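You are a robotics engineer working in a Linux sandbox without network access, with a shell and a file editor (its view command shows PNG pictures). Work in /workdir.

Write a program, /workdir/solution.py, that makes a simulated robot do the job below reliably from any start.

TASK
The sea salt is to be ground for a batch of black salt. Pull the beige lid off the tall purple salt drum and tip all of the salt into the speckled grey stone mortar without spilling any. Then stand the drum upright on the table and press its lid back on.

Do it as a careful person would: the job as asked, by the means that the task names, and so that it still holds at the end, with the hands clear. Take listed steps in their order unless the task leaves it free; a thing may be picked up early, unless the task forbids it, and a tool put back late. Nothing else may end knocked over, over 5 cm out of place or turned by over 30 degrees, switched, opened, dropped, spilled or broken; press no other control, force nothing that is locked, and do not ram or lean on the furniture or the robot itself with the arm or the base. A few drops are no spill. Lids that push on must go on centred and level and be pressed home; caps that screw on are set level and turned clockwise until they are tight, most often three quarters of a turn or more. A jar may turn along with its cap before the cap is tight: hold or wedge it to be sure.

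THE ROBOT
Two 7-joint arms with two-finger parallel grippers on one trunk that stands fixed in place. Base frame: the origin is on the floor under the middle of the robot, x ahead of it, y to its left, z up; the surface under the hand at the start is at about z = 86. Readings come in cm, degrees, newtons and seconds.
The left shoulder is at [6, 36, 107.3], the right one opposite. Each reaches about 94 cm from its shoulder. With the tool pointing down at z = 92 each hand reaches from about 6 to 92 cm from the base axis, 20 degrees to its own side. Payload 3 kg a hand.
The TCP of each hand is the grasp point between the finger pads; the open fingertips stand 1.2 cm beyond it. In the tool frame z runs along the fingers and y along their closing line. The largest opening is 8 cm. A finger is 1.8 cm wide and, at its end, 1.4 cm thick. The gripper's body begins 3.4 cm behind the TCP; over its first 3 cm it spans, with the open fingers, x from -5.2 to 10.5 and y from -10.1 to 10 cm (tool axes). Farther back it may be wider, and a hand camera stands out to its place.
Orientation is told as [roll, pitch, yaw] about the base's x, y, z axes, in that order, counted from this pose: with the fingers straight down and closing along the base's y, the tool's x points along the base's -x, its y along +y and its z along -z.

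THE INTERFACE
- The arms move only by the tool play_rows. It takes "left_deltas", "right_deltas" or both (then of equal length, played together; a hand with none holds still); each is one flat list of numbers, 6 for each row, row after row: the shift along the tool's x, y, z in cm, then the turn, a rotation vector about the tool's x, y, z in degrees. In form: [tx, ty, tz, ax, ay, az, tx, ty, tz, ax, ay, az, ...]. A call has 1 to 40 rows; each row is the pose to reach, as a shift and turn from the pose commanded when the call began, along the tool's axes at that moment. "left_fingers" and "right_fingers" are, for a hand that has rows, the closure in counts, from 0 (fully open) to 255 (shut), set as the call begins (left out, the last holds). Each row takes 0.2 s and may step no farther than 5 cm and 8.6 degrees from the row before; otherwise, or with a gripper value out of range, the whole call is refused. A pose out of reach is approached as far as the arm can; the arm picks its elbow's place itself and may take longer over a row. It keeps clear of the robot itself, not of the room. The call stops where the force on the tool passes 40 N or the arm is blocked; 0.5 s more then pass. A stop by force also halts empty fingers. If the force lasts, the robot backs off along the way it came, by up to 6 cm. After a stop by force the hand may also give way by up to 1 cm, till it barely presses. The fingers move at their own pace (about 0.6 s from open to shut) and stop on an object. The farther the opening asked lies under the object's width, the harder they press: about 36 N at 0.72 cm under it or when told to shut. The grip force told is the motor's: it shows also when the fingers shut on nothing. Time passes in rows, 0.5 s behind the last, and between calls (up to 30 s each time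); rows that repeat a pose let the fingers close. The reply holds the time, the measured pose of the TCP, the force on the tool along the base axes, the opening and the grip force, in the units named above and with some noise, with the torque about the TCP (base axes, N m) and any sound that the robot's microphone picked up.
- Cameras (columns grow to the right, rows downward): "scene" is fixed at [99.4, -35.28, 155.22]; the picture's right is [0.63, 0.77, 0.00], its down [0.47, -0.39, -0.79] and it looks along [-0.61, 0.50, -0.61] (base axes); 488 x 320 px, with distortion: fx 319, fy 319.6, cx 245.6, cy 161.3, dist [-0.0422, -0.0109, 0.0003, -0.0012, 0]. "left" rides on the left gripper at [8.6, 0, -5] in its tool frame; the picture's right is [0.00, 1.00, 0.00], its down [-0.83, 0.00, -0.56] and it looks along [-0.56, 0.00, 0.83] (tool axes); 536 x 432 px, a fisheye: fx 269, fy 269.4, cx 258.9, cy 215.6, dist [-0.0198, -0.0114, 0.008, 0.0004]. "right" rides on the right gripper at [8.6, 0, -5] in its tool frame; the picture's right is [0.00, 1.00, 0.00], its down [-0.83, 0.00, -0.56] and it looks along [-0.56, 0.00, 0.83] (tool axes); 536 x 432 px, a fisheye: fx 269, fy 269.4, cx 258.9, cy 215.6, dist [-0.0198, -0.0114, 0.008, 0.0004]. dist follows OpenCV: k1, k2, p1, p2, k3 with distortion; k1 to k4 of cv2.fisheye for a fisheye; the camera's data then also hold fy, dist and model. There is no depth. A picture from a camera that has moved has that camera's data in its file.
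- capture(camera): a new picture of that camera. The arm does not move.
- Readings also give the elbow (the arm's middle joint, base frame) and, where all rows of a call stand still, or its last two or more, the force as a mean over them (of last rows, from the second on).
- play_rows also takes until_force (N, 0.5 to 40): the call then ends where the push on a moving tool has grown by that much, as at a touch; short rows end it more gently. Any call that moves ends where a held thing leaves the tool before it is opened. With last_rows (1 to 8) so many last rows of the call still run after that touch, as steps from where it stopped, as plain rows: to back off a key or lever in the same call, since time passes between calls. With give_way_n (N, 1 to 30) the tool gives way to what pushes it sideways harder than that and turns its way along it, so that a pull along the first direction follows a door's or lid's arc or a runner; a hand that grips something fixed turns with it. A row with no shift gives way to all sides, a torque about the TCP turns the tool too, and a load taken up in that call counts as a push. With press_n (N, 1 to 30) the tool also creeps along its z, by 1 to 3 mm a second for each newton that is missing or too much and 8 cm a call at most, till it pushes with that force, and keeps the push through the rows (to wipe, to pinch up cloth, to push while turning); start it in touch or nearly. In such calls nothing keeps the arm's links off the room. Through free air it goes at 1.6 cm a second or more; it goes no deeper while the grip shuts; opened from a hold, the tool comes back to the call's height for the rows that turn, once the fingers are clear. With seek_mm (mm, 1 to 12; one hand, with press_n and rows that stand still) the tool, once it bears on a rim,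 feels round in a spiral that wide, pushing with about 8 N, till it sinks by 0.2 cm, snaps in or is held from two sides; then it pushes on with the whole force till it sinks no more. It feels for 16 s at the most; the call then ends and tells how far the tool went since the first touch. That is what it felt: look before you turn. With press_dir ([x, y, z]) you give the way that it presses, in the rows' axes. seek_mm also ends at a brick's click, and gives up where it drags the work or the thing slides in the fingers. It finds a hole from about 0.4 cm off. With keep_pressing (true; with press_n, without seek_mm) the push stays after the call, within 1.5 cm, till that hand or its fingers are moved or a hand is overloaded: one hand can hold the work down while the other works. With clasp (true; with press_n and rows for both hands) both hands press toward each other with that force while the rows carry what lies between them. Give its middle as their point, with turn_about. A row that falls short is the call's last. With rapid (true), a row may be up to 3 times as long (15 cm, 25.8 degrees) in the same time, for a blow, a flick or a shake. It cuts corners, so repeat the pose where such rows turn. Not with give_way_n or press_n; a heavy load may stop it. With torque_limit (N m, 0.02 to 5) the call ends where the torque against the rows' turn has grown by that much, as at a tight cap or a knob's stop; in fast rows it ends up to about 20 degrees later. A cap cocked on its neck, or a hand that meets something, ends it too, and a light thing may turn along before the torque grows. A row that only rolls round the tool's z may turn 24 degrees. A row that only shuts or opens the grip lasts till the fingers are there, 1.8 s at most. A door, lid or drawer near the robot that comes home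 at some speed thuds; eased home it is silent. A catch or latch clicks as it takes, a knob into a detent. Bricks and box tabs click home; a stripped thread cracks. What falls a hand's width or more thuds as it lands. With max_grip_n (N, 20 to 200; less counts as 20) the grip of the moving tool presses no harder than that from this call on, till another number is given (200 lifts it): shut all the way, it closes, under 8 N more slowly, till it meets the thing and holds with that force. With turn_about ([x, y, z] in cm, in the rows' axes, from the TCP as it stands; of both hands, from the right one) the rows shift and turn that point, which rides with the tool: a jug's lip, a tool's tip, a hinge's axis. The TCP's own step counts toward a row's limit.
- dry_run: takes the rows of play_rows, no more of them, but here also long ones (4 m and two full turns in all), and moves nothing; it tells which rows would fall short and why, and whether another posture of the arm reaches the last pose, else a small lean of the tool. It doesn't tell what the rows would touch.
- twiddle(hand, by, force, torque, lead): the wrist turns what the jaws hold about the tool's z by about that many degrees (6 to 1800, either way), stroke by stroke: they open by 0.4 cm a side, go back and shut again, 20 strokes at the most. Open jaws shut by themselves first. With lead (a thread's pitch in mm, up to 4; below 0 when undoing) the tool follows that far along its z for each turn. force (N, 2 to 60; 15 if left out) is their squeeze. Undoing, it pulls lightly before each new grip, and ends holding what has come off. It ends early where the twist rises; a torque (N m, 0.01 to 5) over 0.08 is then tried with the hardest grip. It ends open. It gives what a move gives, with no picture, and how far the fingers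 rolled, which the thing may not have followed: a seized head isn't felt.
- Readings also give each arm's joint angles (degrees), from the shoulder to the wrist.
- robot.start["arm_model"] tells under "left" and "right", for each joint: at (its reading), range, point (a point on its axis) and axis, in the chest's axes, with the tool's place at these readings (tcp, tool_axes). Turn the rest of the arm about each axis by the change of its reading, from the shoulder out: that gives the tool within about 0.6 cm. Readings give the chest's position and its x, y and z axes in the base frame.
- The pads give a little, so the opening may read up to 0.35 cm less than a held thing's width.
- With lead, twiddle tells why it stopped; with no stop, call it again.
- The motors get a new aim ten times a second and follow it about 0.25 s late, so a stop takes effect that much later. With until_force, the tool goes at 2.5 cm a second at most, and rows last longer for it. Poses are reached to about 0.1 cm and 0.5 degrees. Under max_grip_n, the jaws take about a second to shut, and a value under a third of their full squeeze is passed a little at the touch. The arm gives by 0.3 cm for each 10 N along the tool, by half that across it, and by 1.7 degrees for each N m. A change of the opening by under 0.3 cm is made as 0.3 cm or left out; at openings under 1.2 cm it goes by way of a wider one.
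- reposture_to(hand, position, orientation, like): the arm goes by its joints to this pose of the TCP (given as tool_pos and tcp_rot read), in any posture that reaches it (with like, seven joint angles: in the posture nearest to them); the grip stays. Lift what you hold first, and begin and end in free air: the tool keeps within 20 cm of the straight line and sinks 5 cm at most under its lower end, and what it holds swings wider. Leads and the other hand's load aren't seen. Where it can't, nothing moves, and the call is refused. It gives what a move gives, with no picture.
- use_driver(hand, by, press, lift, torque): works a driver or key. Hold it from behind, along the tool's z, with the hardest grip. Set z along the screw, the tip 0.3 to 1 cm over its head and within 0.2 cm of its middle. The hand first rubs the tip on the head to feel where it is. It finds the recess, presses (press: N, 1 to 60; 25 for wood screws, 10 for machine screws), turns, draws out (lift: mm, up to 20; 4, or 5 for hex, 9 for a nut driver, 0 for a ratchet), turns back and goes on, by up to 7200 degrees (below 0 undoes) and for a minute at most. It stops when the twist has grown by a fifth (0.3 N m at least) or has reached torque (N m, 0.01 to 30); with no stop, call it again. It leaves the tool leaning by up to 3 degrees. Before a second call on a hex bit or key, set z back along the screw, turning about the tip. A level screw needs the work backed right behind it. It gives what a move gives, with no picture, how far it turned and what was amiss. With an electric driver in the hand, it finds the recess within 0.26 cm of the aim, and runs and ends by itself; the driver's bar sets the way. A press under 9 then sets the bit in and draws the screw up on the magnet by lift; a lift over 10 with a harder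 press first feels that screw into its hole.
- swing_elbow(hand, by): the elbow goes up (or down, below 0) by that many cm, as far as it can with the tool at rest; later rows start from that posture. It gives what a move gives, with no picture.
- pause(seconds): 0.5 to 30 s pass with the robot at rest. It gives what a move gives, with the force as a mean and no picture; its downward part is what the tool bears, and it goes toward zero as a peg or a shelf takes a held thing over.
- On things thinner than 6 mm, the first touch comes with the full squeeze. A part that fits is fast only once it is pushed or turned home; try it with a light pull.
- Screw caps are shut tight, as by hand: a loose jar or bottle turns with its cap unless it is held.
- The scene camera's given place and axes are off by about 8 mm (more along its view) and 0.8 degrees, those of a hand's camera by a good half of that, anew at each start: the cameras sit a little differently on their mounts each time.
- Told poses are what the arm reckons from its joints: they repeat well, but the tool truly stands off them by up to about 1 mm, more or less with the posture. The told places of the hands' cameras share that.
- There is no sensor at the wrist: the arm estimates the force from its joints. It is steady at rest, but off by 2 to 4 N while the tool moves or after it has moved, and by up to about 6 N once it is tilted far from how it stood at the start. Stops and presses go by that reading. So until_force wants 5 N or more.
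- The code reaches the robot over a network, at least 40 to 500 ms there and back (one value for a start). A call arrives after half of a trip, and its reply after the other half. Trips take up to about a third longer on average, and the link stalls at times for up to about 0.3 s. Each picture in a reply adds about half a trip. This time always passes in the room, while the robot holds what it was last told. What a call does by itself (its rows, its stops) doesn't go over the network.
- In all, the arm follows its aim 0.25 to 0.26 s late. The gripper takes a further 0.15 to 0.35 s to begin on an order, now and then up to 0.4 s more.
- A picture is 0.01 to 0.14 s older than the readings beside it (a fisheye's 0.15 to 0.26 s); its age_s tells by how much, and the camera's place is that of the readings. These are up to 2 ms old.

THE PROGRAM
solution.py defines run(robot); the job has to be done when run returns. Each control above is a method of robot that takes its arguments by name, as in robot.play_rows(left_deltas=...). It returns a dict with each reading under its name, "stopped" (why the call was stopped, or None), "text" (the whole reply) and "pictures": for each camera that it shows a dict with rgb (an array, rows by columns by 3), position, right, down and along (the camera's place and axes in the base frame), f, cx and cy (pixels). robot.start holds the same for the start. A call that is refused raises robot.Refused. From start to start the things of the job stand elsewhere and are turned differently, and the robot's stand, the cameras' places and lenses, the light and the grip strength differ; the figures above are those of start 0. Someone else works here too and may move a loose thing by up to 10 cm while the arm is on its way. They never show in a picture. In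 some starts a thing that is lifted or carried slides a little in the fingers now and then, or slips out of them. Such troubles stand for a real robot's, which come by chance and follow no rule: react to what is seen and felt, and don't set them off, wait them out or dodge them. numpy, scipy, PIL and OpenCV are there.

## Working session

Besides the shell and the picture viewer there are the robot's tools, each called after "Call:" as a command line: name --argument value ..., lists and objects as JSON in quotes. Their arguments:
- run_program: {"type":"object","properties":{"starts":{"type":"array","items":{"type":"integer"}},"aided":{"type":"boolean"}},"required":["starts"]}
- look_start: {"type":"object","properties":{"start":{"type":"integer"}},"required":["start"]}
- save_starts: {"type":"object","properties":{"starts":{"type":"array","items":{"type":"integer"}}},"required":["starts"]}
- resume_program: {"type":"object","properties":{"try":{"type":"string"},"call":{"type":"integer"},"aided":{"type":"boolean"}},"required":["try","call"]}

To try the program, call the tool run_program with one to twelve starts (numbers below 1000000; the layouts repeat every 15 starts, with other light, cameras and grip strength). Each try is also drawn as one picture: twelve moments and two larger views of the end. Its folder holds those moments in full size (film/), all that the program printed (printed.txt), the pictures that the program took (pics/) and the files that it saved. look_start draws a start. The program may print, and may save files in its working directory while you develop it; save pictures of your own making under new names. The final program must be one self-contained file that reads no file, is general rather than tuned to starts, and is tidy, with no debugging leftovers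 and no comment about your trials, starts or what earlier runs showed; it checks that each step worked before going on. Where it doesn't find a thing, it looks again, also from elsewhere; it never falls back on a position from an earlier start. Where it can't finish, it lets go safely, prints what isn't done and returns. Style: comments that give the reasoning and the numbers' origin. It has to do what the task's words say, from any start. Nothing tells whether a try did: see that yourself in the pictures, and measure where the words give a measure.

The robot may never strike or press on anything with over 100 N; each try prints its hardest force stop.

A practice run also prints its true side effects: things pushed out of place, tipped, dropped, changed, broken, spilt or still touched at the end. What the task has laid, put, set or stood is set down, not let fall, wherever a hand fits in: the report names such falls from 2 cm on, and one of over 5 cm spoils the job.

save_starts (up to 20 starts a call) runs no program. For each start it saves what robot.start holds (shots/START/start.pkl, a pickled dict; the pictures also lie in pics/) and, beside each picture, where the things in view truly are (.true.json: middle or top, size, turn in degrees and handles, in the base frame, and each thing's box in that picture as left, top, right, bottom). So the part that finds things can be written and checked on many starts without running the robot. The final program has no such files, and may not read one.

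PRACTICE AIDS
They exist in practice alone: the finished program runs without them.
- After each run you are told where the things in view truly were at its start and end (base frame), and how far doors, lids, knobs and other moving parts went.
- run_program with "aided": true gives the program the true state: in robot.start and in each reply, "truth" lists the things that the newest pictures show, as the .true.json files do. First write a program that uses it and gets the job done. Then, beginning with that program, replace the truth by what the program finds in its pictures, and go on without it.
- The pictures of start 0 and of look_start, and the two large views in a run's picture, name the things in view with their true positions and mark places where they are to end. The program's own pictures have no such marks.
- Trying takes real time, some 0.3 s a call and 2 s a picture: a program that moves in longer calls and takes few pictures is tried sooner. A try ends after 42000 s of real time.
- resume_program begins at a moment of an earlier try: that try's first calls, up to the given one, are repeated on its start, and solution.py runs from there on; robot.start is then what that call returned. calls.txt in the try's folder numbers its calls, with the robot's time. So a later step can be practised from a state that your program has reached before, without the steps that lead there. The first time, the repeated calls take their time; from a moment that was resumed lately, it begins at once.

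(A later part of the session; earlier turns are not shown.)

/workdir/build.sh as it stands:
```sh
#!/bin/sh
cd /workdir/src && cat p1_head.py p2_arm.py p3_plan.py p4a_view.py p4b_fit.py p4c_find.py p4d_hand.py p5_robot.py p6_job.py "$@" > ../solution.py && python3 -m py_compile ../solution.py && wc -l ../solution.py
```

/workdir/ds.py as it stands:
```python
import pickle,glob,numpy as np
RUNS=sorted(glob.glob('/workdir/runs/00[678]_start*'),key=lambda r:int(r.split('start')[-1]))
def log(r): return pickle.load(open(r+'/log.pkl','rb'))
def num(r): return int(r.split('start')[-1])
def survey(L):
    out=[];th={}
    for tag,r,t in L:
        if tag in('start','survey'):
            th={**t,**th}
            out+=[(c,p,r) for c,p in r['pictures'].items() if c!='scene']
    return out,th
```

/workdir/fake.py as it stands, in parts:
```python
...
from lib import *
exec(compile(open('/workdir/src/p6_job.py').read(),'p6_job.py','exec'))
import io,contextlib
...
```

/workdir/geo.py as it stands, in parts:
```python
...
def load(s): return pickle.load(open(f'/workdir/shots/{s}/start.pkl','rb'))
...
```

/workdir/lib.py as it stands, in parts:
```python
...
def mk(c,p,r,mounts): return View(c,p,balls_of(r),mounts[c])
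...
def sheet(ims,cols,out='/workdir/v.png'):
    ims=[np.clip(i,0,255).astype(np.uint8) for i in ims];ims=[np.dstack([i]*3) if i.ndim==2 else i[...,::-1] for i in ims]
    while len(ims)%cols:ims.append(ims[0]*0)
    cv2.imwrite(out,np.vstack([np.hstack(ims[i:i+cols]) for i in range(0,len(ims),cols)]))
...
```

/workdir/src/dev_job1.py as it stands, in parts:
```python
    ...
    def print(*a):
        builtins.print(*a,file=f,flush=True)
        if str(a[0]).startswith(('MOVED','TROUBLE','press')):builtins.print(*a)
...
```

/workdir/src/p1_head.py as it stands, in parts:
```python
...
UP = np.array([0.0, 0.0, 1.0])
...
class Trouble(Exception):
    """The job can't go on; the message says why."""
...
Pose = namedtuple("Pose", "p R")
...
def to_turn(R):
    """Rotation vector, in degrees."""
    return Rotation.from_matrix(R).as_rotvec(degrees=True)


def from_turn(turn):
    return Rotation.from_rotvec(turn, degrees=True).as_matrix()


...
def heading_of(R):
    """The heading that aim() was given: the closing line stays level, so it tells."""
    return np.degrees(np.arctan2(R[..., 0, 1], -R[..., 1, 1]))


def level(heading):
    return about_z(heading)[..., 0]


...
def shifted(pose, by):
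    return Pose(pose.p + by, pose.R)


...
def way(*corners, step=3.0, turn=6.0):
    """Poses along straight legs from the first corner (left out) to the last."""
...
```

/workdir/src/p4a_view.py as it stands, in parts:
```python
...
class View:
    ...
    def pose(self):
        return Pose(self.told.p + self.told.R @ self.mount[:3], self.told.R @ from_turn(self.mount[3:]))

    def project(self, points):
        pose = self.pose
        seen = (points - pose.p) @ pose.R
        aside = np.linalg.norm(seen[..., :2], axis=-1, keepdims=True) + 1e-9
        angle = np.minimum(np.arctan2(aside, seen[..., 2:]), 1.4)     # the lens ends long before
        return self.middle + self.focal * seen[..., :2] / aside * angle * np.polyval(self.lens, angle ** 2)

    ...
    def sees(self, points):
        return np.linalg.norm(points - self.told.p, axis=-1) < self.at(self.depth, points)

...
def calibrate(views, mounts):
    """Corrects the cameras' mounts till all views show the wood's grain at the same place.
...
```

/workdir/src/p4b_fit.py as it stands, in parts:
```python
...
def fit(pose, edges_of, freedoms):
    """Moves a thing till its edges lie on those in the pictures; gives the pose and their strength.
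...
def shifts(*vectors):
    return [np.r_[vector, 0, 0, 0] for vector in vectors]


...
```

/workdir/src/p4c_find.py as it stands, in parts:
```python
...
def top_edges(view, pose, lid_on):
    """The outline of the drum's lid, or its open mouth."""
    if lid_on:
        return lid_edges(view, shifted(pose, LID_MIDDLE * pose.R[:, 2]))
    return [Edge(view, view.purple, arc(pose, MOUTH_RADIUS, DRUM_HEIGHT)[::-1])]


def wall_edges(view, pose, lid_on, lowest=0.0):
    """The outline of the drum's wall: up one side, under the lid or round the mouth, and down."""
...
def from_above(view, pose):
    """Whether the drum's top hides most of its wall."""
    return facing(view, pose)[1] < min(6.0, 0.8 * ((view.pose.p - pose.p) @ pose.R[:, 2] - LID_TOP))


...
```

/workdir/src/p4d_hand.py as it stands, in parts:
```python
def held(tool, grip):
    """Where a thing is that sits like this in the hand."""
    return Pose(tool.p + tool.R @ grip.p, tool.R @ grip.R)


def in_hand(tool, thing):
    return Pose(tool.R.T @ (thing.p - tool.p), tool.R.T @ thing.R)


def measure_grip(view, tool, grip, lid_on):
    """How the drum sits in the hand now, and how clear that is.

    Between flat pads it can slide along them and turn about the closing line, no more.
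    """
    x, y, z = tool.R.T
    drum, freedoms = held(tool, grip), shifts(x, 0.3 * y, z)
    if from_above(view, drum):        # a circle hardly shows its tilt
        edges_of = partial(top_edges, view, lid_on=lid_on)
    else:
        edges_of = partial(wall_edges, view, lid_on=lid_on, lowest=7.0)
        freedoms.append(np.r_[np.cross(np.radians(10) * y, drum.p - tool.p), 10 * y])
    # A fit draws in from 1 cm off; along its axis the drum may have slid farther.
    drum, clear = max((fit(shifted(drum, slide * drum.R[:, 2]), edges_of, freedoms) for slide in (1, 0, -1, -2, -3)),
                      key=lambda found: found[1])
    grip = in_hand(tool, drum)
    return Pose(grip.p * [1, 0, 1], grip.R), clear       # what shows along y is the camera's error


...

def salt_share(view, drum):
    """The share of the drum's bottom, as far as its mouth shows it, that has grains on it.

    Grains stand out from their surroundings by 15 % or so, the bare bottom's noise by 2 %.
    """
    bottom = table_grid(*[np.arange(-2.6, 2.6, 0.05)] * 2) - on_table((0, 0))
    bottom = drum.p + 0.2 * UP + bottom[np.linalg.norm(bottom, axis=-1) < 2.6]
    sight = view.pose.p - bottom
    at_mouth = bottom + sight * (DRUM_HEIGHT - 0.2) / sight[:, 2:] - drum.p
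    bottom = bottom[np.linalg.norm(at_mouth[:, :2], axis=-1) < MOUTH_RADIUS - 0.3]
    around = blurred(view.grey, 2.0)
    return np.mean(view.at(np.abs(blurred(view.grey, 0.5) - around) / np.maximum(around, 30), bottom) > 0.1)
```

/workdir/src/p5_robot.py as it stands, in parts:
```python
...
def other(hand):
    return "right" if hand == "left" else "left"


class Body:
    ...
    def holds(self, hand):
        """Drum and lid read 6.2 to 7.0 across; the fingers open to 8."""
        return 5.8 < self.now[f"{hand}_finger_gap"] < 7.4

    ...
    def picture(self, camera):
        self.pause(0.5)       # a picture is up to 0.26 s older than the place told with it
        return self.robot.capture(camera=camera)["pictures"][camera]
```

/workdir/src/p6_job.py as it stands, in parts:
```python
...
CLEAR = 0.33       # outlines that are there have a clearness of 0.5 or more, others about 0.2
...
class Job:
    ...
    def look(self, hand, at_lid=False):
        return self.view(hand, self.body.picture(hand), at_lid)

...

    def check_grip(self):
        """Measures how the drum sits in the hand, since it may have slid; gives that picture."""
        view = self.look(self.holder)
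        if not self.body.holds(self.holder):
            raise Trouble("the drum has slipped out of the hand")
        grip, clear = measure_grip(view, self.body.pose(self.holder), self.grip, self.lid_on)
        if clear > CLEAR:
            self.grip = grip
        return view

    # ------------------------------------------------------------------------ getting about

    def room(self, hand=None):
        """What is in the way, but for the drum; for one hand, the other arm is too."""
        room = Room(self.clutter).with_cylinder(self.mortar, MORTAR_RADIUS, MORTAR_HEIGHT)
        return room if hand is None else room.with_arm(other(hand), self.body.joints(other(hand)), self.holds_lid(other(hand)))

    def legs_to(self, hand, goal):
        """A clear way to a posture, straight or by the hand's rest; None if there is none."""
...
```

```bash
cd /workdir && python3 - <<'E'
import re
p='src/p4d_hand.py';s=open(p).read()
old=s[s.index('def measure_grip'):s.index('def salt_share')]
new='''def hides_wall(view, drum, lid_on):
    """Whether the camera of the hand that has the drum sees only its top: a circle, which hardly shows a tilt."""
    return lid_on or from_above(view, drum)


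def measure_grip(view, from_afar, tool, grip, lid_on):
    """How the drum sits in the hand now, and how clear that is; from_afar holds views of the other hand.

    Between flat pads it can slide along them and turn about the closing line, no more.
    """
    def edges_of(pose):
        near = top_edges(view, pose, lid_on) if top_only else wall_edges(view, pose, lid_on, lowest=7.0)
        return near + [edge for far in from_afar for edge in wall_edges(far, pose, lid_on)]

    x, y, z = tool.R.T
    drum = held(tool, grip)
    top_only = hides_wall(view, drum, lid_on)
    freedoms = shifts(x, 0.3 * y, z) + [np.r_[np.cross(np.radians(10) * y, drum.p - tool.p), 10 * y]]
    # A fit draws in from 1 cm off; along its axis the drum may have slid farther.
    drum, clear = max((fit(shifted(drum, slide * drum.R[:, 2]), edges_of, freedoms) for slide in (1, 0, -1, -2, -3)),
                      key=lambda found: found[1])
    grip = in_hand(tool, drum)
    return Pose(grip.p * [1, 0, 1], grip.R), clear       # what shows along y is the camera's error


def measure_lid(view, tool, grip):
    """The same for the lid, whose pose is that of its rim's middle; so thin a thing can tilt any way."""
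    believed, edges_of = held(tool, grip), partial(lid_edges, view)
    freedoms = shifts(*np.diag([0.6, 0.6, 1.0])) + [(0, 0, 0, 10, 0, 0), (0, 0, 0, 0, 10, 0)]
    lid, clear = fit(believed, edges_of, freedoms)
    # About the closing line the picture tells a tilt to 5 degrees, and pressing rights it.
    # Sideways it tells it to 2 degrees, and from 4 on the lid jams.
    tilt = to_turn(lid.R @ believed.R.T)
    if np.linalg.norm(tilt) < 6.0 and abs(tilt @ level(heading_of(tool.R))) < 2.5:
        lid, clear = fit(believed, edges_of, freedoms[:3])
    return in_hand(tool, lid), clear


'''
s=s.replace(old,new);open(p,'w').write(s)
p='src/p6_job.py';s=open(p).read()
old=s[s.index('    def check_grip'):s.index('    # ------------------------------------------------------------------------ getting about')]
new='''    def check_grip(self):
        """Measures how the drum sits in the hand, since it may have slid; gives that hand's picture."""
        view, tool = self.look(self.holder), self.body.pose(self.holder)
        from_afar = [self.look(other(self.holder))] if hides_wall(view, held(tool, self.grip), self.lid_on) else []
        if not self.body.holds(self.holder):
            raise Trouble("the drum has slipped out of the hand")
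        grip, clear = measure_grip(view, from_afar, tool, self.grip, self.lid_on)
        if clear > CLEAR:
            self.grip = grip
        return view

'''
s=s.replace(old,new);open(p,'w').write(s)
E
./build.sh dev_log.py
```

```text
1694 ../solution.py
```

Call:
run_program --starts '[72,73,74,75,76,77,78,79,80,81,82,86]' --aided true

```text
start 72: the program ran to its end; ended at 209 s after 131 calls; force stops 0; side effects: none; picture: runs/025_start72/film.png
truly, at the start (base frame, cm): salt drum middle [83.7, 2.4, 92.8], turned 72.0 degrees; mortar middle [52.2, 12.7, 90.5], turned 120.0 degrees; oak table top [71.2, -13.6, 86.0], turned -89.0 degrees; cauldron lid middle [79.6, -27.5, 104.0], turned -78.0 degrees; cauldron handle middle [75.5, -23.8, 99.3], turned to -0.0 degrees (shut 0.0, open 207.0); iron cauldron middle [79.6, -27.5, 94.3], turned -132.0 degrees
truly, at the end (base frame, cm): salt drum middle [64.4, 25.4, 92.8], turned 77.0 degrees; mortar middle [52.2, 12.7, 90.5], turned 120.0 degrees; oak table top [71.2, -13.6, 86.0], turned -89.0 degrees; salt drum lid middle [64.4, 25.4, 99.6], turned 77.0 degrees; grinder head middle [96.5, 15.4, 97.6], turned to 0.0 degrees (shut 0.0, open 360.0); teaspoon middle [93.9, 28.8, 89.7], turned -106.0 degrees; cauldron handle middle [75.5, -23.8, 99.3], turned to -0.0 degrees (shut 0.0, open 207.0); glass ramekin middle [92.7, 25.2, 87.9], turned -90.0 degrees; pepper grinder middle [96.5, 15.4, 91.0], turned -102.0 degrees; tablespoon middle [80.3, -16.3, 86.9], turned -158.0 degrees; olive oil cap middle [80.6, 68.3, 112.9], turned 30.0 degrees; cauldron lid middle [79.6, -27.5, 104.0], turned -78.0 degrees; grinder cap middle [95.3, 4.0, 86.5], turned -90.0 degrees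; olive oil bottle middle [80.6, 68.3, 99.8], turned 30.0 degrees; clove oil cap middle [88.9, 63.4, 91.4], turned -70.0 degrees; iron cauldron middle [79.6, -27.5, 94.3], turned -132.0 degrees
truly, parts that move: cauldron handle turns from 0 (shut) to 207 (open) degrees: -0 at the start, -0 to -0 on the way, -0 at the end; grinder head turns from 0 (shut) to 360 (open) degrees: 0 at the start, 0 to 0 on the way, 0 at the end
The salt is in the mortar, and the drum stands shut.

start 73: the program ran to its end; ended at 250 s after 134 calls; force stops 0; side effects: none; picture: runs/025_start73/film.png
truly, at the start (base frame, cm): salt drum middle [88.4, 15.8, 92.8], turned 157.0 degrees; mortar middle [61.0, 21.0, 90.5], turned 77.0 degrees; oak table top [76.2, -8.6, 86.0], turned -89.0 degrees; cauldron handle middle [80.5, -18.8, 99.3], turned to -0.0 degrees (shut 0.0, open 207.0); cauldron lid middle [84.6, -22.5, 104.0], turned -78.0 degrees; salt drum lid middle [88.4, 15.8, 99.6], turned 157.0 degrees
truly, at the end (base frame, cm): salt drum middle [51.8, -4.6, 92.8], turned 132.0 degrees; mortar middle [61.0, 21.0, 90.5], turned 77.0 degrees; oak table top [76.2, -8.6, 86.0], turned -89.0 degrees; salt drum lid middle [51.8, -4.6, 99.6], turned 132.0 degrees; cauldron handle middle [80.5, -18.8, 99.3], turned to -0.0 degrees (shut 0.0, open 207.0); cauldron lid middle [84.6, -22.5, 104.0], turned -78.0 degrees; iron cauldron middle [84.6, -22.5, 94.3], turned -132.0 degrees; tablespoon middle [85.3, -11.2, 86.9], turned -158.0 degrees; charcoal tub lid middle [99.2, -16.9, 94.3], turned -112.0 degrees
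truly, parts that move: cauldron handle turns from 0 (shut) to 207 (open) degrees: -0 at the start, -0 to -0 on the way, -0 at the end; grinder head turns from 0 (shut) to 360 (open) degrees: 0 at the start, 0 to 0 on the way, 0 at the end
The salt is in the mortar, and the drum stands shut.

start 74: the program ran to its end; ended at 136 s after 109 calls; force stops 0; side effects: salt drum is still touched; picture: runs/025_start74/film.png
truly, at the start (base frame, cm): salt drum middle [63.4, -1.3, 92.8], turned -29.0 degrees; mortar middle [67.1, 33.6, 90.5], turned -28.0 degrees; oak table top [76.2, -8.6, 86.0], turned -89.0 degrees; cauldron handle middle [80.5, -18.8, 99.3], turned to -0.0 degrees (shut 0.0, open 207.0); cauldron lid middle [84.6, -22.5, 104.0], turned -78.0 degrees; salt drum lid middle [63.4, -1.3, 99.6], turned -29.0 degrees; iron cauldron middle [84.6, -22.5, 94.3], turned -132.0 degrees; tablespoon middle [85.3, -11.3, 86.9], turned -158.0 degrees
truly, at the end (base frame, cm): salt drum middle [57.6, 1.8, 93.4], turned -30.0 degrees; mortar middle [67.1, 33.6, 90.5], turned -28.0 degrees; oak table top [76.2, -8.6, 86.0], turned -89.0 degrees; salt drum lid middle [57.4, 2.4, 100.2], turned -30.0 degrees; tablespoon middle [85.3, -11.3, 86.9], turned -158.0 degrees; cauldron handle middle [80.5, -18.8, 99.3], turned to -0.0 degrees (shut 0.0, open 207.0); iron cauldron middle [84.6, -22.5, 94.3], turned -132.0 degrees; cauldron lid middle [84.6, -22.5, 104.0], turned -78.0 degrees; grinder cap middle [100.3, 9.0, 86.5], turned -90.0 degrees
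truly, parts that move: cauldron handle turns from 0 (shut) to 207 (open) degrees: -0 at the start, -0 to -0 on the way, -0 at the end; grinder head turns from 0 (shut) to 360 (open) degrees: 0 at the start, 0 to 0 on the way, 0 at the end
Trouble: the drum's place on the table isn't free.
Trouble: the drum's place on the table isn't free.
Trouble: the drum's place on the table isn't free.
Not done: all the salt tipped into the mortar; the drum seen to stand upright.

start 75: the program ran to its end; ended at 230 s after 133 calls; force stops 0; side effects: none; picture: runs/025_start75/film.png
truly, at the start (base frame, cm): salt drum middle [60.8, 11.5, 92.8], turned -99.0 degrees; mortar middle [57.4, 27.7, 90.5], turned -119.0 degrees; oak table top [71.2, -13.6, 86.0], turned -89.0 degrees; salt drum lid middle [60.8, 11.5, 99.6], turned -99.0 degrees
truly, at the end (base frame, cm): salt drum middle [51.5, -2.0, 92.8], turned -91.0 degrees; mortar middle [57.4, 27.7, 90.5], turned -119.0 degrees; oak table top [71.2, -13.6, 86.0], turned -89.0 degrees; salt drum lid middle [51.5, -2.0, 99.6], turned -96.0 degrees; cauldron handle middle [75.5, -23.8, 99.3], turned to -0.0 degrees (shut 0.0, open 207.0); cauldron lid middle [79.6, -27.5, 104.0], turned -78.0 degrees; iron cauldron middle [79.6, -27.5, 94.3], turned -132.0 degrees; tablespoon middle [80.3, -16.2, 86.9], turned -158.0 degrees; charcoal tub lid middle [94.2, -21.9, 94.3], turned -112.0 degrees; charcoal tub middle [94.2, -21.9, 90.2], turned -112.0 degrees
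truly, parts that move: cauldron handle turns from 0 (shut) to 207 (open) degrees: -0 at the start, -0 to -0 on the way, -0 at the end; grinder head turns from 0 (shut) to 360 (open) degrees: 0 at the start, 0 to 0 on the way, 0 at the end
The salt is in the mortar, and the drum stands shut.

start 76: the program ran to its end; ended at 221 s after 131 calls; force stops 0; side effects: none; picture: runs/025_start76/film.png
truly, at the start (base frame, cm): salt drum middle [69.3, 22.1, 92.8], turned 171.0 degrees; mortar middle [60.3, -0.4, 90.5], turned 174.0 degrees; oak table top [71.2, -8.6, 86.0], turned -89.0 degrees; salt drum lid middle [69.3, 22.1, 99.6], turned 171.0 degrees; cauldron lid middle [79.6, -22.5, 104.0], turned -78.0 degrees; cauldron handle middle [75.5, -18.8, 99.3], turned to -0.0 degrees (shut 0.0, open 207.0); iron cauldron middle [79.6, -22.5, 94.3], turned -132.0 degrees
truly, at the end (base frame, cm): salt drum middle [60.4, 25.6, 92.8], turned -178.0 degrees; mortar middle [60.3, -0.4, 90.5], turned 174.0 degrees; oak table top [71.2, -8.6, 86.0], turned -89.0 degrees; salt drum lid middle [60.4, 25.6, 99.6], turned 169.0 degrees; cauldron handle middle [75.5, -18.8, 99.3], turned to -0.0 degrees (shut 0.0, open 207.0); grinder head middle [96.5, 20.4, 97.6], turned to 0.0 degrees (shut 0.0, open 360.0); cauldron lid middle [79.6, -22.5, 104.0], turned -78.0 degrees; tablespoon middle [80.3, -11.3, 86.9], turned -158.0 degrees; pepper grinder middle [96.5, 20.4, 91.0], turned -102.0 degrees; grinder cap middle [95.3, 9.0, 86.5], turned -90.0 degrees; iron cauldron middle [79.6, -22.5, 94.3], turned -132.0 degrees; teaspoon middle [93.9, 33.8, 89.7], turned -106.0 degrees; glass ramekin middle [92.7, 30.2, 87.9], turned -90.0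 degrees; charcoal tub lid middle [94.2, -16.9, 94.3], turned -112.0 degrees; charcoal tub middle [94.2, -16.9, 90.2], turned -112.0 degrees
truly, parts that move: cauldron handle turns from 0 (shut) to 207 (open) degrees: -0 at the start, -0 to -0 on the way, -0 at the end; grinder head turns from 0 (shut) to 360 (open) degrees: 0 at the start, 0 to 0 on the way, 0 at the end
The salt is in the mortar, and the drum stands shut.

start 77: the program ran to its end; ended at 132 s after 108 calls; force stops 0; side effects: salt drum is still touched; picture: runs/025_start77/film.png
truly, at the start (base frame, cm): salt drum middle [59.6, -4.2, 92.8], turned 75.0 degrees; mortar middle [71.7, 19.6, 90.5], turned 140.0 degrees; oak table top [71.2, -8.6, 86.0], turned -89.0 degrees; salt drum lid middle [59.6, -4.2, 99.6], turned 75.0 degrees; cauldron handle middle [75.5, -18.8, 99.3], turned to -0.0 degrees (shut 0.0, open 207.0); cauldron lid middle [79.6, -22.5, 104.0], turned -78.0 degrees; iron cauldron middle [79.6, -22.5, 94.3], turned -132.0 degrees
truly, at the end (base frame, cm): salt drum middle [55.2, -1.2, 93.4], turned 50.0 degrees; mortar middle [71.7, 19.6, 90.5], turned 140.0 degrees; oak table top [71.2, -8.6, 86.0], turned -89.0 degrees; salt drum lid middle [55.2, -0.6, 100.1], turned 50.0 degrees; tablespoon middle [80.3, -11.3, 86.9], turned -158.0 degrees; cauldron handle middle [75.5, -18.8, 99.3], turned to -0.0 degrees (shut 0.0, open 207.0); iron cauldron middle [79.6, -22.5, 94.3], turned -132.0 degrees; cauldron lid middle [79.6, -22.5, 104.0], turned -78.0 degrees; grinder cap middle [95.3, 9.0, 86.5], turned -90.0 degrees; charcoal tub lid middle [94.2, -16.9, 94.3], turned -112.0 degrees; charcoal tub middle [94.2, -16.9, 90.2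], turned -112.0 degrees
truly, parts that move: cauldron handle turns from 0 (shut) to 207 (open) degrees: -0 at the start, -0 to -0 on the way, -0 at the end; grinder head turns from 0 (shut) to 360 (open) degrees: 0 at the start, 0 to 0 on the way, 0 at the end
Trouble: the drum's place on the table isn't free.
Trouble: the drum's place on the table isn't free.
Trouble: the drum's place on the table isn't free.
Not done: all the salt tipped into the mortar; the drum seen to stand upright.

start 78: the program ran to its end; ended at 239 s after 127 calls; force stops 0; side effects: none; picture: runs/025_start78/film.png
truly, at the start (base frame, cm): salt drum middle [71.8, 0.1, 92.8], turned 82.0 degrees; mortar middle [44.0, 6.3, 90.5], turned 0.0 degrees; oak table top [71.2, -8.6, 86.0], turned -89.0 degrees; cauldron handle middle [75.5, -18.8, 99.3], turned to -0.0 degrees (shut 0.0, open 207.0); cauldron lid middle [79.6, -22.5, 104.0], turned -78.0 degrees; salt drum lid middle [71.8, 0.1, 99.6], turned 82.0 degrees; iron cauldron middle [79.6, -22.5, 94.3], turned -132.0 degrees
truly, at the end (base frame, cm): salt drum middle [63.6, 10.3, 92.8], turned 86.0 degrees; mortar middle [44.0, 6.3, 90.5], turned 0.0 degrees; oak table top [71.2, -8.6, 86.0], turned -89.0 degrees; salt drum lid middle [63.6, 10.3, 99.6], turned 79.0 degrees; cauldron handle middle [75.5, -18.8, 99.3], turned to -0.0 degrees (shut 0.0, open 207.0); cauldron lid middle [79.6, -22.5, 104.0], turned -78.0 degrees; iron cauldron middle [79.6, -22.5, 94.3], turned -132.0 degrees; tablespoon middle [80.3, -11.3, 86.9], turned -158.0 degrees; charcoal tub lid middle [94.2, -16.9, 94.3], turned -112.0 degrees; grinder head middle [96.5, 20.4, 97.6], turned to 0.0 degrees (shut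 0.0, open 360.0); glass ramekin middle [92.7, 30.2, 87.9], turned -90.0 degrees; pepper grinder middle [96.5, 20.4, 91.0], turned -102.0 degrees; charcoal tub middle [94.2, -16.9, 90.2], turned -112.0 degrees; teaspoon middle [93.9, 33.8, 89.7], turned -106.0 degrees; grinder cap middle [95.3, 9.0, 86.5], turned -90.0 degrees
truly, parts that move: cauldron handle turns from 0 (shut) to 207 (open) degrees: -0 at the start, -0 to -0 on the way, -0 at the end; grinder head turns from 0 (shut) to 360 (open) degrees: 0 at the start, 0 to 0 on the way, 0 at the end
The salt is in the mortar, and the drum stands shut.

start 79: the program ran to its end; ended at 249 s after 138 calls; force stops 0; side effects: none; picture: runs/025_start79/film.png
truly, at the start (base frame, cm): salt drum middle [95.1, 9.8, 92.8], turned 117.0 degrees; mortar middle [81.3, 34.8, 90.5], turned 42.0 degrees; oak table top [81.2, -8.6, 86.0], turned -89.0 degrees
truly, at the end (base frame, cm): salt drum middle [63.7, 10.2, 92.8], turned 141.0 degrees; mortar middle [81.3, 34.8, 90.5], turned 42.0 degrees; oak table top [81.2, -8.6, 86.0], turned -89.0 degrees; salt drum lid middle [63.7, 10.2, 99.6], turned 141.0 degrees; cauldron handle middle [85.5, -18.8, 99.3], turned to -0.0 degrees (shut 0.0, open 207.0); cauldron lid middle [89.6, -22.5, 104.0], turned -78.0 degrees; iron cauldron middle [89.6, -22.5, 94.3], turned -132.0 degrees; tablespoon middle [90.3, -11.2, 86.9], turned -158.0 degrees; charcoal tub lid middle [104.2, -16.9, 94.3], turned -112.0 degrees; charcoal tub middle [104.2, -16.9, 90.2], turned -112.0 degrees
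truly, parts that move: grinder head turns from 0 (shut) to 360 (open) degrees: 0 at the start, 0 to 0 on the way, 0 at the end; cauldron handle turns from 0 (shut) to 207 (open) degrees: -0 at the start, -0 to -0 on the way, -0 at the end
The salt is in the mortar, and the drum stands shut.

start 80: the program ran to its end; ended at 145 s after 105 calls; force stops 0; side effects: salt drum is still touched; picture: runs/025_start80/film.png
truly, at the start (base frame, cm): salt drum middle [85.7, 4.4, 92.8], turned -87.0 degrees; mortar middle [60.3, 24.8, 90.5], turned -140.0 degrees; oak table top [76.2, -3.6, 86.0], turned -89.0 degrees; cauldron handle middle [80.5, -13.8, 99.3], turned to -0.0 degrees (shut 0.0, open 207.0); cauldron lid middle [84.6, -17.5, 104.0], turned -78.0 degrees
truly, at the end (base frame, cm): salt drum middle [51.7, -1.0, 102.1], turned -87.0 degrees; mortar middle [60.3, 24.8, 90.5], turned -140.0 degrees; oak table top [76.2, -3.6, 86.0], turned -89.0 degrees; salt drum lid middle [51.4, -0.6, 108.9], turned -87.0 degrees; cauldron handle middle [80.5, -13.8, 99.3], turned to -0.0 degrees (shut 0.0, open 207.0); tablespoon middle [85.3, -6.2, 86.9], turned -158.0 degrees; cauldron lid middle [84.6, -17.5, 104.0], turned -78.0 degrees; iron cauldron middle [84.6, -17.5, 94.3], turned -132.0 degrees
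truly, parts that move: cauldron handle turns from 0 (shut) to 207 (open) degrees: -0 at the start, -0 to -0 on the way, -0 at the end; grinder head turns from 0 (shut) to 360 (open) degrees: 0 at the start, 0 to 0 on the way, 0 at the end
Trouble: the drum's place on the table isn't free.
Trouble: the drum's place on the table isn't free.
Trouble: the drum's place on the table isn't free.
Not done: all the salt tipped into the mortar; the drum seen to stand upright.

start 81: the program ran to its end; ended at 225 s after 132 calls; force stops 0; side effects: none; picture: runs/025_start81/film.png
truly, at the start (base frame, cm): salt drum middle [69.2, -3.6, 92.8], turned 112.0 degrees; mortar middle [69.5, 18.7, 90.5], turned -121.0 degrees; oak table top [76.2, -8.6, 86.0], turned -89.0 degrees; cauldron lid middle [84.6, -22.5, 104.0], turned -78.0 degrees; cauldron handle middle [80.5, -18.8, 99.3], turned to -0.0 degrees (shut 0.0, open 207.0); salt drum lid middle [69.2, -3.6, 99.6], turned 112.0 degrees; iron cauldron middle [84.6, -22.5, 94.3], turned -132.0 degrees
truly, at the end (base frame, cm): salt drum middle [54.8, -8.1, 92.8], turned 138.0 degrees; mortar middle [69.5, 18.7, 90.5], turned -121.0 degrees; oak table top [76.2, -8.6, 86.0], turned -89.0 degrees; salt drum lid middle [54.8, -8.1, 99.6], turned 138.0 degrees; cauldron handle middle [80.5, -18.8, 99.3], turned to -0.0 degrees (shut 0.0, open 207.0); cauldron lid middle [84.6, -22.5, 104.0], turned -78.0 degrees; iron cauldron middle [84.6, -22.5, 94.3], turned -132.0 degrees; tablespoon middle [85.3, -11.3, 86.9], turned -158.0 degrees; charcoal tub lid middle [99.2, -16.9, 94.3], turned -112.0 degrees
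truly, parts that move: cauldron handle turns from 0 (shut) to 207 (open) degrees: -0 at the start, -0 to -0 on the way, -0 at the end; grinder head turns from 0 (shut) to 360 (open) degrees: 0 at the start, 0 to 0 on the way, 0 at the end
The salt is in the mortar, and the drum stands shut.

start 82: the program ran to its end; ended at 244 s after 133 calls; force stops 0; side effects: none; picture: runs/025_start82/film.png
truly, at the start (base frame, cm): salt drum middle [86.5, 9.7, 92.8], turned 159.0 degrees; mortar middle [69.0, 9.8, 90.5], turned 179.0 degrees; oak table top [76.2, -8.6, 86.0], turned -89.0 degrees; cauldron lid middle [84.6, -22.5, 104.0], turned -78.0 degrees; cauldron handle middle [80.5, -18.8, 99.3], turned to -0.0 degrees (shut 0.0, open 207.0); iron cauldron middle [84.6, -22.5, 94.3], turned -132.0 degrees
truly, at the end (base frame, cm): salt drum middle [51.6, 10.2, 92.8], turned -176.0 degrees; mortar middle [69.0, 9.8, 90.5], turned 179.0 degrees; oak table top [76.2, -8.6, 86.0], turned -89.0 degrees; salt drum lid middle [51.6, 10.2, 99.6], turned -175.0 degrees; cauldron handle middle [80.5, -18.8, 99.3], turned to -0.0 degrees (shut 0.0, open 207.0); cauldron lid middle [84.6, -22.5, 104.0], turned -78.0 degrees; iron cauldron middle [84.6, -22.5, 94.3], turned -132.0 degrees; tablespoon middle [85.3, -11.3, 86.9], turned -158.0 degrees
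truly, parts that move: cauldron handle turns from 0 (shut) to 207 (open) degrees: -0 at the start, -0 to -0 on the way, -0 at the end; grinder head turns from 0 (shut) to 360 (open) degrees: 0 at the start, 0 to 0 on the way, 0 at the end
The salt is in the mortar, and the drum stands shut.

start 86: the program ran to its end; ended at 265 s after 127 calls; force stops 0; side effects: none; picture: runs/025_start86/film.png
truly, at the start (base frame, cm): salt drum middle [86.9, 17.1, 92.8], turned 12.0 degrees; mortar middle [59.2, 23.5, 90.5], turned 48.0 degrees; oak table top [71.2, -8.6, 86.0], turned -89.0 degrees; cauldron lid middle [79.6, -22.5, 104.0], turned -78.0 degrees; cauldron handle middle [75.5, -18.8, 99.3], turned to -0.0 degrees (shut 0.0, open 207.0); iron cauldron middle [79.6, -22.5, 94.3], turned -132.0 degrees
truly, at the end (base frame, cm): salt drum middle [48.7, -2.5, 92.8], turned 64.0 degrees; mortar middle [59.2, 23.5, 90.5], turned 48.0 degrees; oak table top [71.2, -8.6, 86.0], turned -89.0 degrees; salt drum lid middle [48.7, -2.5, 99.6], turned 64.0 degrees; cauldron handle middle [75.5, -18.8, 99.3], turned to -0.0 degrees (shut 0.0, open 207.0); cauldron lid middle [79.6, -22.5, 104.0], turned -78.0 degrees; iron cauldron middle [79.6, -22.5, 94.3], turned -132.0 degrees; tablespoon middle [80.3, -11.3, 86.9], turned -158.0 degrees; charcoal tub lid middle [94.2, -16.9, 94.3], turned -112.0 degrees
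truly, parts that move: cauldron handle turns from 0 (shut) to 207 (open) degrees: -0 at the start, -0 to -0 on the way, -0 at the end; grinder head turns from 0 (shut) to 360 (open) degrees: 0 at the start, 0 to 0 on the way, 0 at the end
The salt is in the mortar, and the drum stands shut.
```

```bash
cd /workdir && for s in 74 77 80; do echo == $s; grep -n "check_grip\|stopped" runs/025_start$s/detail.txt | grep -v "\[right\]" | sed 's/do_round\/take_drum\///; s/mortar.*gaps//' | cut -c1-190 | head -14; done
```

```text
== 74
16:  64.3 #8 fetch_drum/lift_drum/check_grip [left] drum [63.3, -1.4, 95.3] 0 in left [-1.2   0.03  0.46] lid [63.3, -1.4, 102.1] 0  6.36 8.0
18:  65.9 fetch_drum/lift_drum/check_grip measure_grip 0.4s (P[-8.    0.    0.58]r[127.45  -0.   127.1 ] 0.652)
19:  72.1 #10 fetch_drum/stand_drum/lower_drum/check_grip [left] drum [58.0, 1.1, 95.3] 0 in left [-1.15 -0.01  0.43] lid [58.0, 1.0, 102.1] 0  6.36 8.0
21:  73.7 fetch_drum/stand_drum/lower_drum/check_grip measure_grip 0.5s (P[-5.74  0.    1.03]r[-122.78   -0.   -131.63] 0.729)
22:  77.7 fetch_drum/stand_drum/lower_drum/move/play play_rows stopped in row 2 (left hand): the force on the tool changed by as much as was asked; the c  [ 0.8 -3.8 -1.3] [-0.8 -2.2  1. ]
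23:  79.0 #12 fetch_drum/stand_drum/lower_drum/check_grip [left] drum [57.6, 1.9, 93.0] 4 in left [-1.15  0.    0.37] lid [57.4, 2.2, 99.7] 4  6.36 8.0
25:  80.6 fetch_drum/stand_drum/lower_drum/check_grip measure_grip 0.4s (P[-6.05  0.    0.88]r[-120.78   -0.   -133.47] 0.715)
26:  82.6 fetch_drum/stand_drum/lower_drum/move/play play_rows stopped in row 2 (left hand): the force on the tool changed by as much as was asked; the c  [ 1.4 -3.9 -1.4] [-1.  -2.3  1. ]
27:  83.9 #14 fetch_drum/stand_drum/lower_drum/check_grip [left] drum [57.6, 1.9, 93.0] 3 in left [-1.14 -0.01  0.37] lid [57.5, 2.2, 99.7] 3  6.36 8.0
29:  85.5 fetch_drum/stand_drum/lower_drum/check_grip measure_grip 0.4s (P[-6.06  0.    0.85]r[-120.68   -0.   -133.55] 0.712)
30:  87.5 fetch_drum/stand_drum/lower_drum/move/play play_rows stopped in row 2 (left hand): the force on the tool changed by as much as was asked; the c  [ 1.2 -3.5 -1.3] [-0.9 -2.3  1.1]
31:  88.7 #16 fetch_drum/stand_drum/lower_drum/check_grip [left] drum [57.6, 1.9, 93.0] 3 in left [-1.14 -0.01  0.37] lid [57.5, 2.2, 99.7] 3  6.36 8.0
33:  90.3 fetch_drum/stand_drum/lower_drum/check_grip measure_grip 0.5s (P[-6.06  0.    0.87]r[-120.7    -0.   -133.54] 0.720)
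34:  94.4 #18 put_in_order/stand_drum/lower_drum/check_grip [left] drum [57.6, 1.9, 93.3] 5 in left [-1.15 -0.02  0.41] lid [57.4, 2.5, 100.0] 5  6.36 8.0
== 77
16:  59.8 #8 fetch_drum/lift_drum/check_grip [left] drum [59.6, -4.2, 95.3] 0 in left [-1.16 -0.12  0.54] lid [59.6, -4.2, 102.0] 0  6.38 7.99
18:  61.3 fetch_drum/lift_drum/check_grip measure_grip 0.4s (P[-5.81  0.    1.04]r[-125.09   -0.   -129.43] 0.707)
19:  67.6 #10 fetch_drum/stand_drum/lower_drum/check_grip [left] drum [55.1, -1.3, 93.1] 2 in left [-1.22 -0.09  0.52] lid [55.1, -1.0, 99.9] 2  6.38 7.99
21:  69.2 fetch_drum/stand_drum/lower_drum/check_grip measure_grip 0.4s (P[-5.84  0.    1.13]r[-122.17   -0.   -132.2 ] 0.683)
22:  72.2 fetch_drum/stand_drum/lower_drum/move/play play_rows stopped in row 2 (left hand): the force on the tool changed by as much as was asked; the c  [-1.1 -3.8  1.3] [1.6 1.2 0.9]
23:  73.4 #12 fetch_drum/stand_drum/lower_drum/check_grip [left] drum [55.1, -1.0, 93.0] 4 in left [-1.18 -0.07  0.46] lid [55.1, -0.5, 99.8] 4  6.38 7.99
25:  75.0 fetch_drum/stand_drum/lower_drum/check_grip measure_grip 0.4s (P[-6.06  0.    0.76]r[-120.54   -0.   -133.68] 0.682)
26:  77.0 fetch_drum/stand_drum/lower_drum/move/play play_rows stopped in row 2 (left hand): the force on the tool changed by as much as was asked; the c  [-1.7 -4.3 -0.2] [1.6 1.1 0.8]
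27:  78.2 #14 fetch_drum/stand_drum/lower_drum/check_grip [left] drum [55.1, -1.0, 93.0] 4 in left [-1.17 -0.1   0.45] lid [55.1, -0.5, 99.8] 4  6.38 7.99
29:  79.7 fetch_drum/stand_drum/lower_drum/check_grip measure_grip 0.4s (P[-6.12  0.    0.72]r[-120.13   -0.   -134.05] 0.686)
30:  81.7 fetch_drum/stand_drum/lower_drum/move/play play_rows stopped in row 2 (left hand): the force on the tool changed by as much as was asked; the c  [-1.5 -4.2  1.9] [1.5 1.2 0.9]
31:  82.9 #16 fetch_drum/stand_drum/lower_drum/check_grip [left] drum [55.1, -1.0, 93.0] 4 in left [-1.17 -0.1   0.45] lid [55.1, -0.5, 99.8] 4  6.38 7.99
33:  84.5 fetch_drum/stand_drum/lower_drum/check_grip measure_grip 0.4s (P[-6.12  0.    0.72]r[-120.05   -0.   -134.12] 0.691)
34:  88.4 #18 put_in_order/stand_drum/lower_drum/check_grip [left] drum [55.2, -1.1, 93.4] 6 in left [-1.14 -0.14  0.43] lid [55.2, -0.4, 100.1] 6  6.38 7.99
== 80
16:  56.1 #8 fetch_drum/lift_drum/check_grip [left] drum [85.6, 4.4, 104.3] 0 in left [-1.09 -0.04  1.02] lid [85.6, 4.4, 111.1] 0  6.29 8.0
18:  57.4 fetch_drum/lift_drum/check_grip measure_grip 0.5s (P[-7.87  0.    1.92]r[-136.19   -0.   -117.69] 0.681)
19:  74.3 #10 fetch_drum/stand_drum/lower_drum/check_grip [left] drum [52.1, -2.1, 104.4] 0 in left [-1.04 -0.06  1.05] lid [52.1, -2.1, 111.1] 0  6.29 8.0
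21:  75.5 fetch_drum/stand_drum/lower_drum/check_grip measure_grip 0.5s (P[-7.92 -0.    1.94]r[134.11  -0.   120.06] 0.656)
22:  83.6 fetch_drum/stand_drum/lower_drum/move/play play_rows stopped in row 14 (left hand): the force on the tool changed by as much as was asked; the   [ 0.8 -1.3  0.3] [-2.5 -1.6  0.9]
23:  84.7 #12 fetch_drum/stand_drum/lower_drum/check_grip [left] drum [52.0, -1.9, 92.9] 1 in left [-1.05 -0.03  1.08] lid [51.9, -1.8, 99.6] 1  6.29 8.0
25:  85.9 fetch_drum/stand_drum/lower_drum/check_grip measure_grip 0.4s (P[-5.53  0.    2.25]r[134.68   0.   119.42] 0.591)
26:  87.6 fetch_drum/stand_drum/lower_drum/move/play play_rows stopped in row 3 (left hand): the force on the tool changed by as much as was asked; the c  [ 0.9 -0.5  0.4] [-2.1 -1.4  1. ]
27:  88.7 #14 fetch_drum/stand_drum/lower_drum/check_grip [left] drum [52.0, -1.8, 92.9] 1 in left [-1.05 -0.09  1.  ] lid [51.9, -1.7, 99.6] 1  6.29 8.0
29:  89.9 fetch_drum/stand_drum/lower_drum/check_grip measure_grip 0.4s (P[-5.45  0.    2.36]r[132.16   0.   122.2 ] 0.680)
30:  91.6 fetch_drum/stand_drum/lower_drum/move/play play_rows stopped in row 3 (left hand): the force on the tool changed by as much as was asked; the c  [ 1.1 -0.4  0.5] [-2.  -1.8  1. ]
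31:  92.7 #16 fetch_drum/stand_drum/lower_drum/check_grip [left] drum [52.0, -1.8, 92.9] 1 in left [-1.06 -0.09  1.  ] lid [51.9, -1.7, 99.6] 1  6.29 8.0
33:  93.9 fetch_drum/stand_drum/lower_drum/check_grip measure_grip 0.4s (P[-5.49  0.    2.37]r[131.98   0.   122.4 ] 0.689)
34:  98.0 #18 put_in_order/stand_drum/lower_drum/check_grip [left] drum [51.6, -1.0, 102.0] 3 in left [-1.09 -0.07  1.04] lid [51.4, -0.6, 108.7] 3  6.29 8.0
```

```bash
cd /workdir && cat > c32.py <<'E'
from lib import *
import glob
D=[]
for run in sorted(sum([glob.glob(f'runs/{a}_start*') for a in sys.argv[1:]],[])):
    L=log(run);m={'left':np.zeros(6),'right':np.zeros(6)};calibrate([mk(c,p,r,m) for g,r,t in L[:5] for c,p in r['pictures'].items() if c!='scene'],m);n=0
    for k,(g,r,t) in enumerate(L[:-1]):
        g2,r2,t2=L[k+1];t={**t2,**t}
        if g.endswith('check_grip') and g2==g and 'left' in r['pictures'] and 'right' in r2['pictures'] and 'salt drum' in t and 'salt drum lid' in t and n<4:
            D.append((run,k,r,r2,t,m));n+=1
pickle.dump(D,open('grips.pkl','wb'));print(len(D))
E
python3 c32.py 025; cat > c33.py <<'E'
from lib import *
ims=[]
for run,k,r,r2,t,m in pickle.load(open('grips.pkl','rb')):
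    if run[-2:] in('74','77','80') and k in(8,10):
        a=np.array(t['salt drum']['centre']);n=np.array(t['salt drum lid']['centre'])-a;n/=np.linalg.norm(n);P=Pose(a-6.8*n,from_turn(np.degrees(np.cross(UP,n))))
        for h,rr in(('left',r),('right',r2)):
            v=mk(h,rr['pictures'][h],rr,m);im=v.rgb.copy()
            for e in (top_edges(v,P,True) if h=='left' else wall_edges(v,P,True)):
                for p,s in zip(v.project(e.points),v.sees(e.points)): cv2.circle(im,tuple(p.round().astype(int).tolist()),1,(0,255,0) if s else (255,0,0),-1)
            ims.append(cv2.resize(im,None,fx=.7,fy=.7))
sheet(ims,4)
E
python3 c33.py
```

```text
39
```

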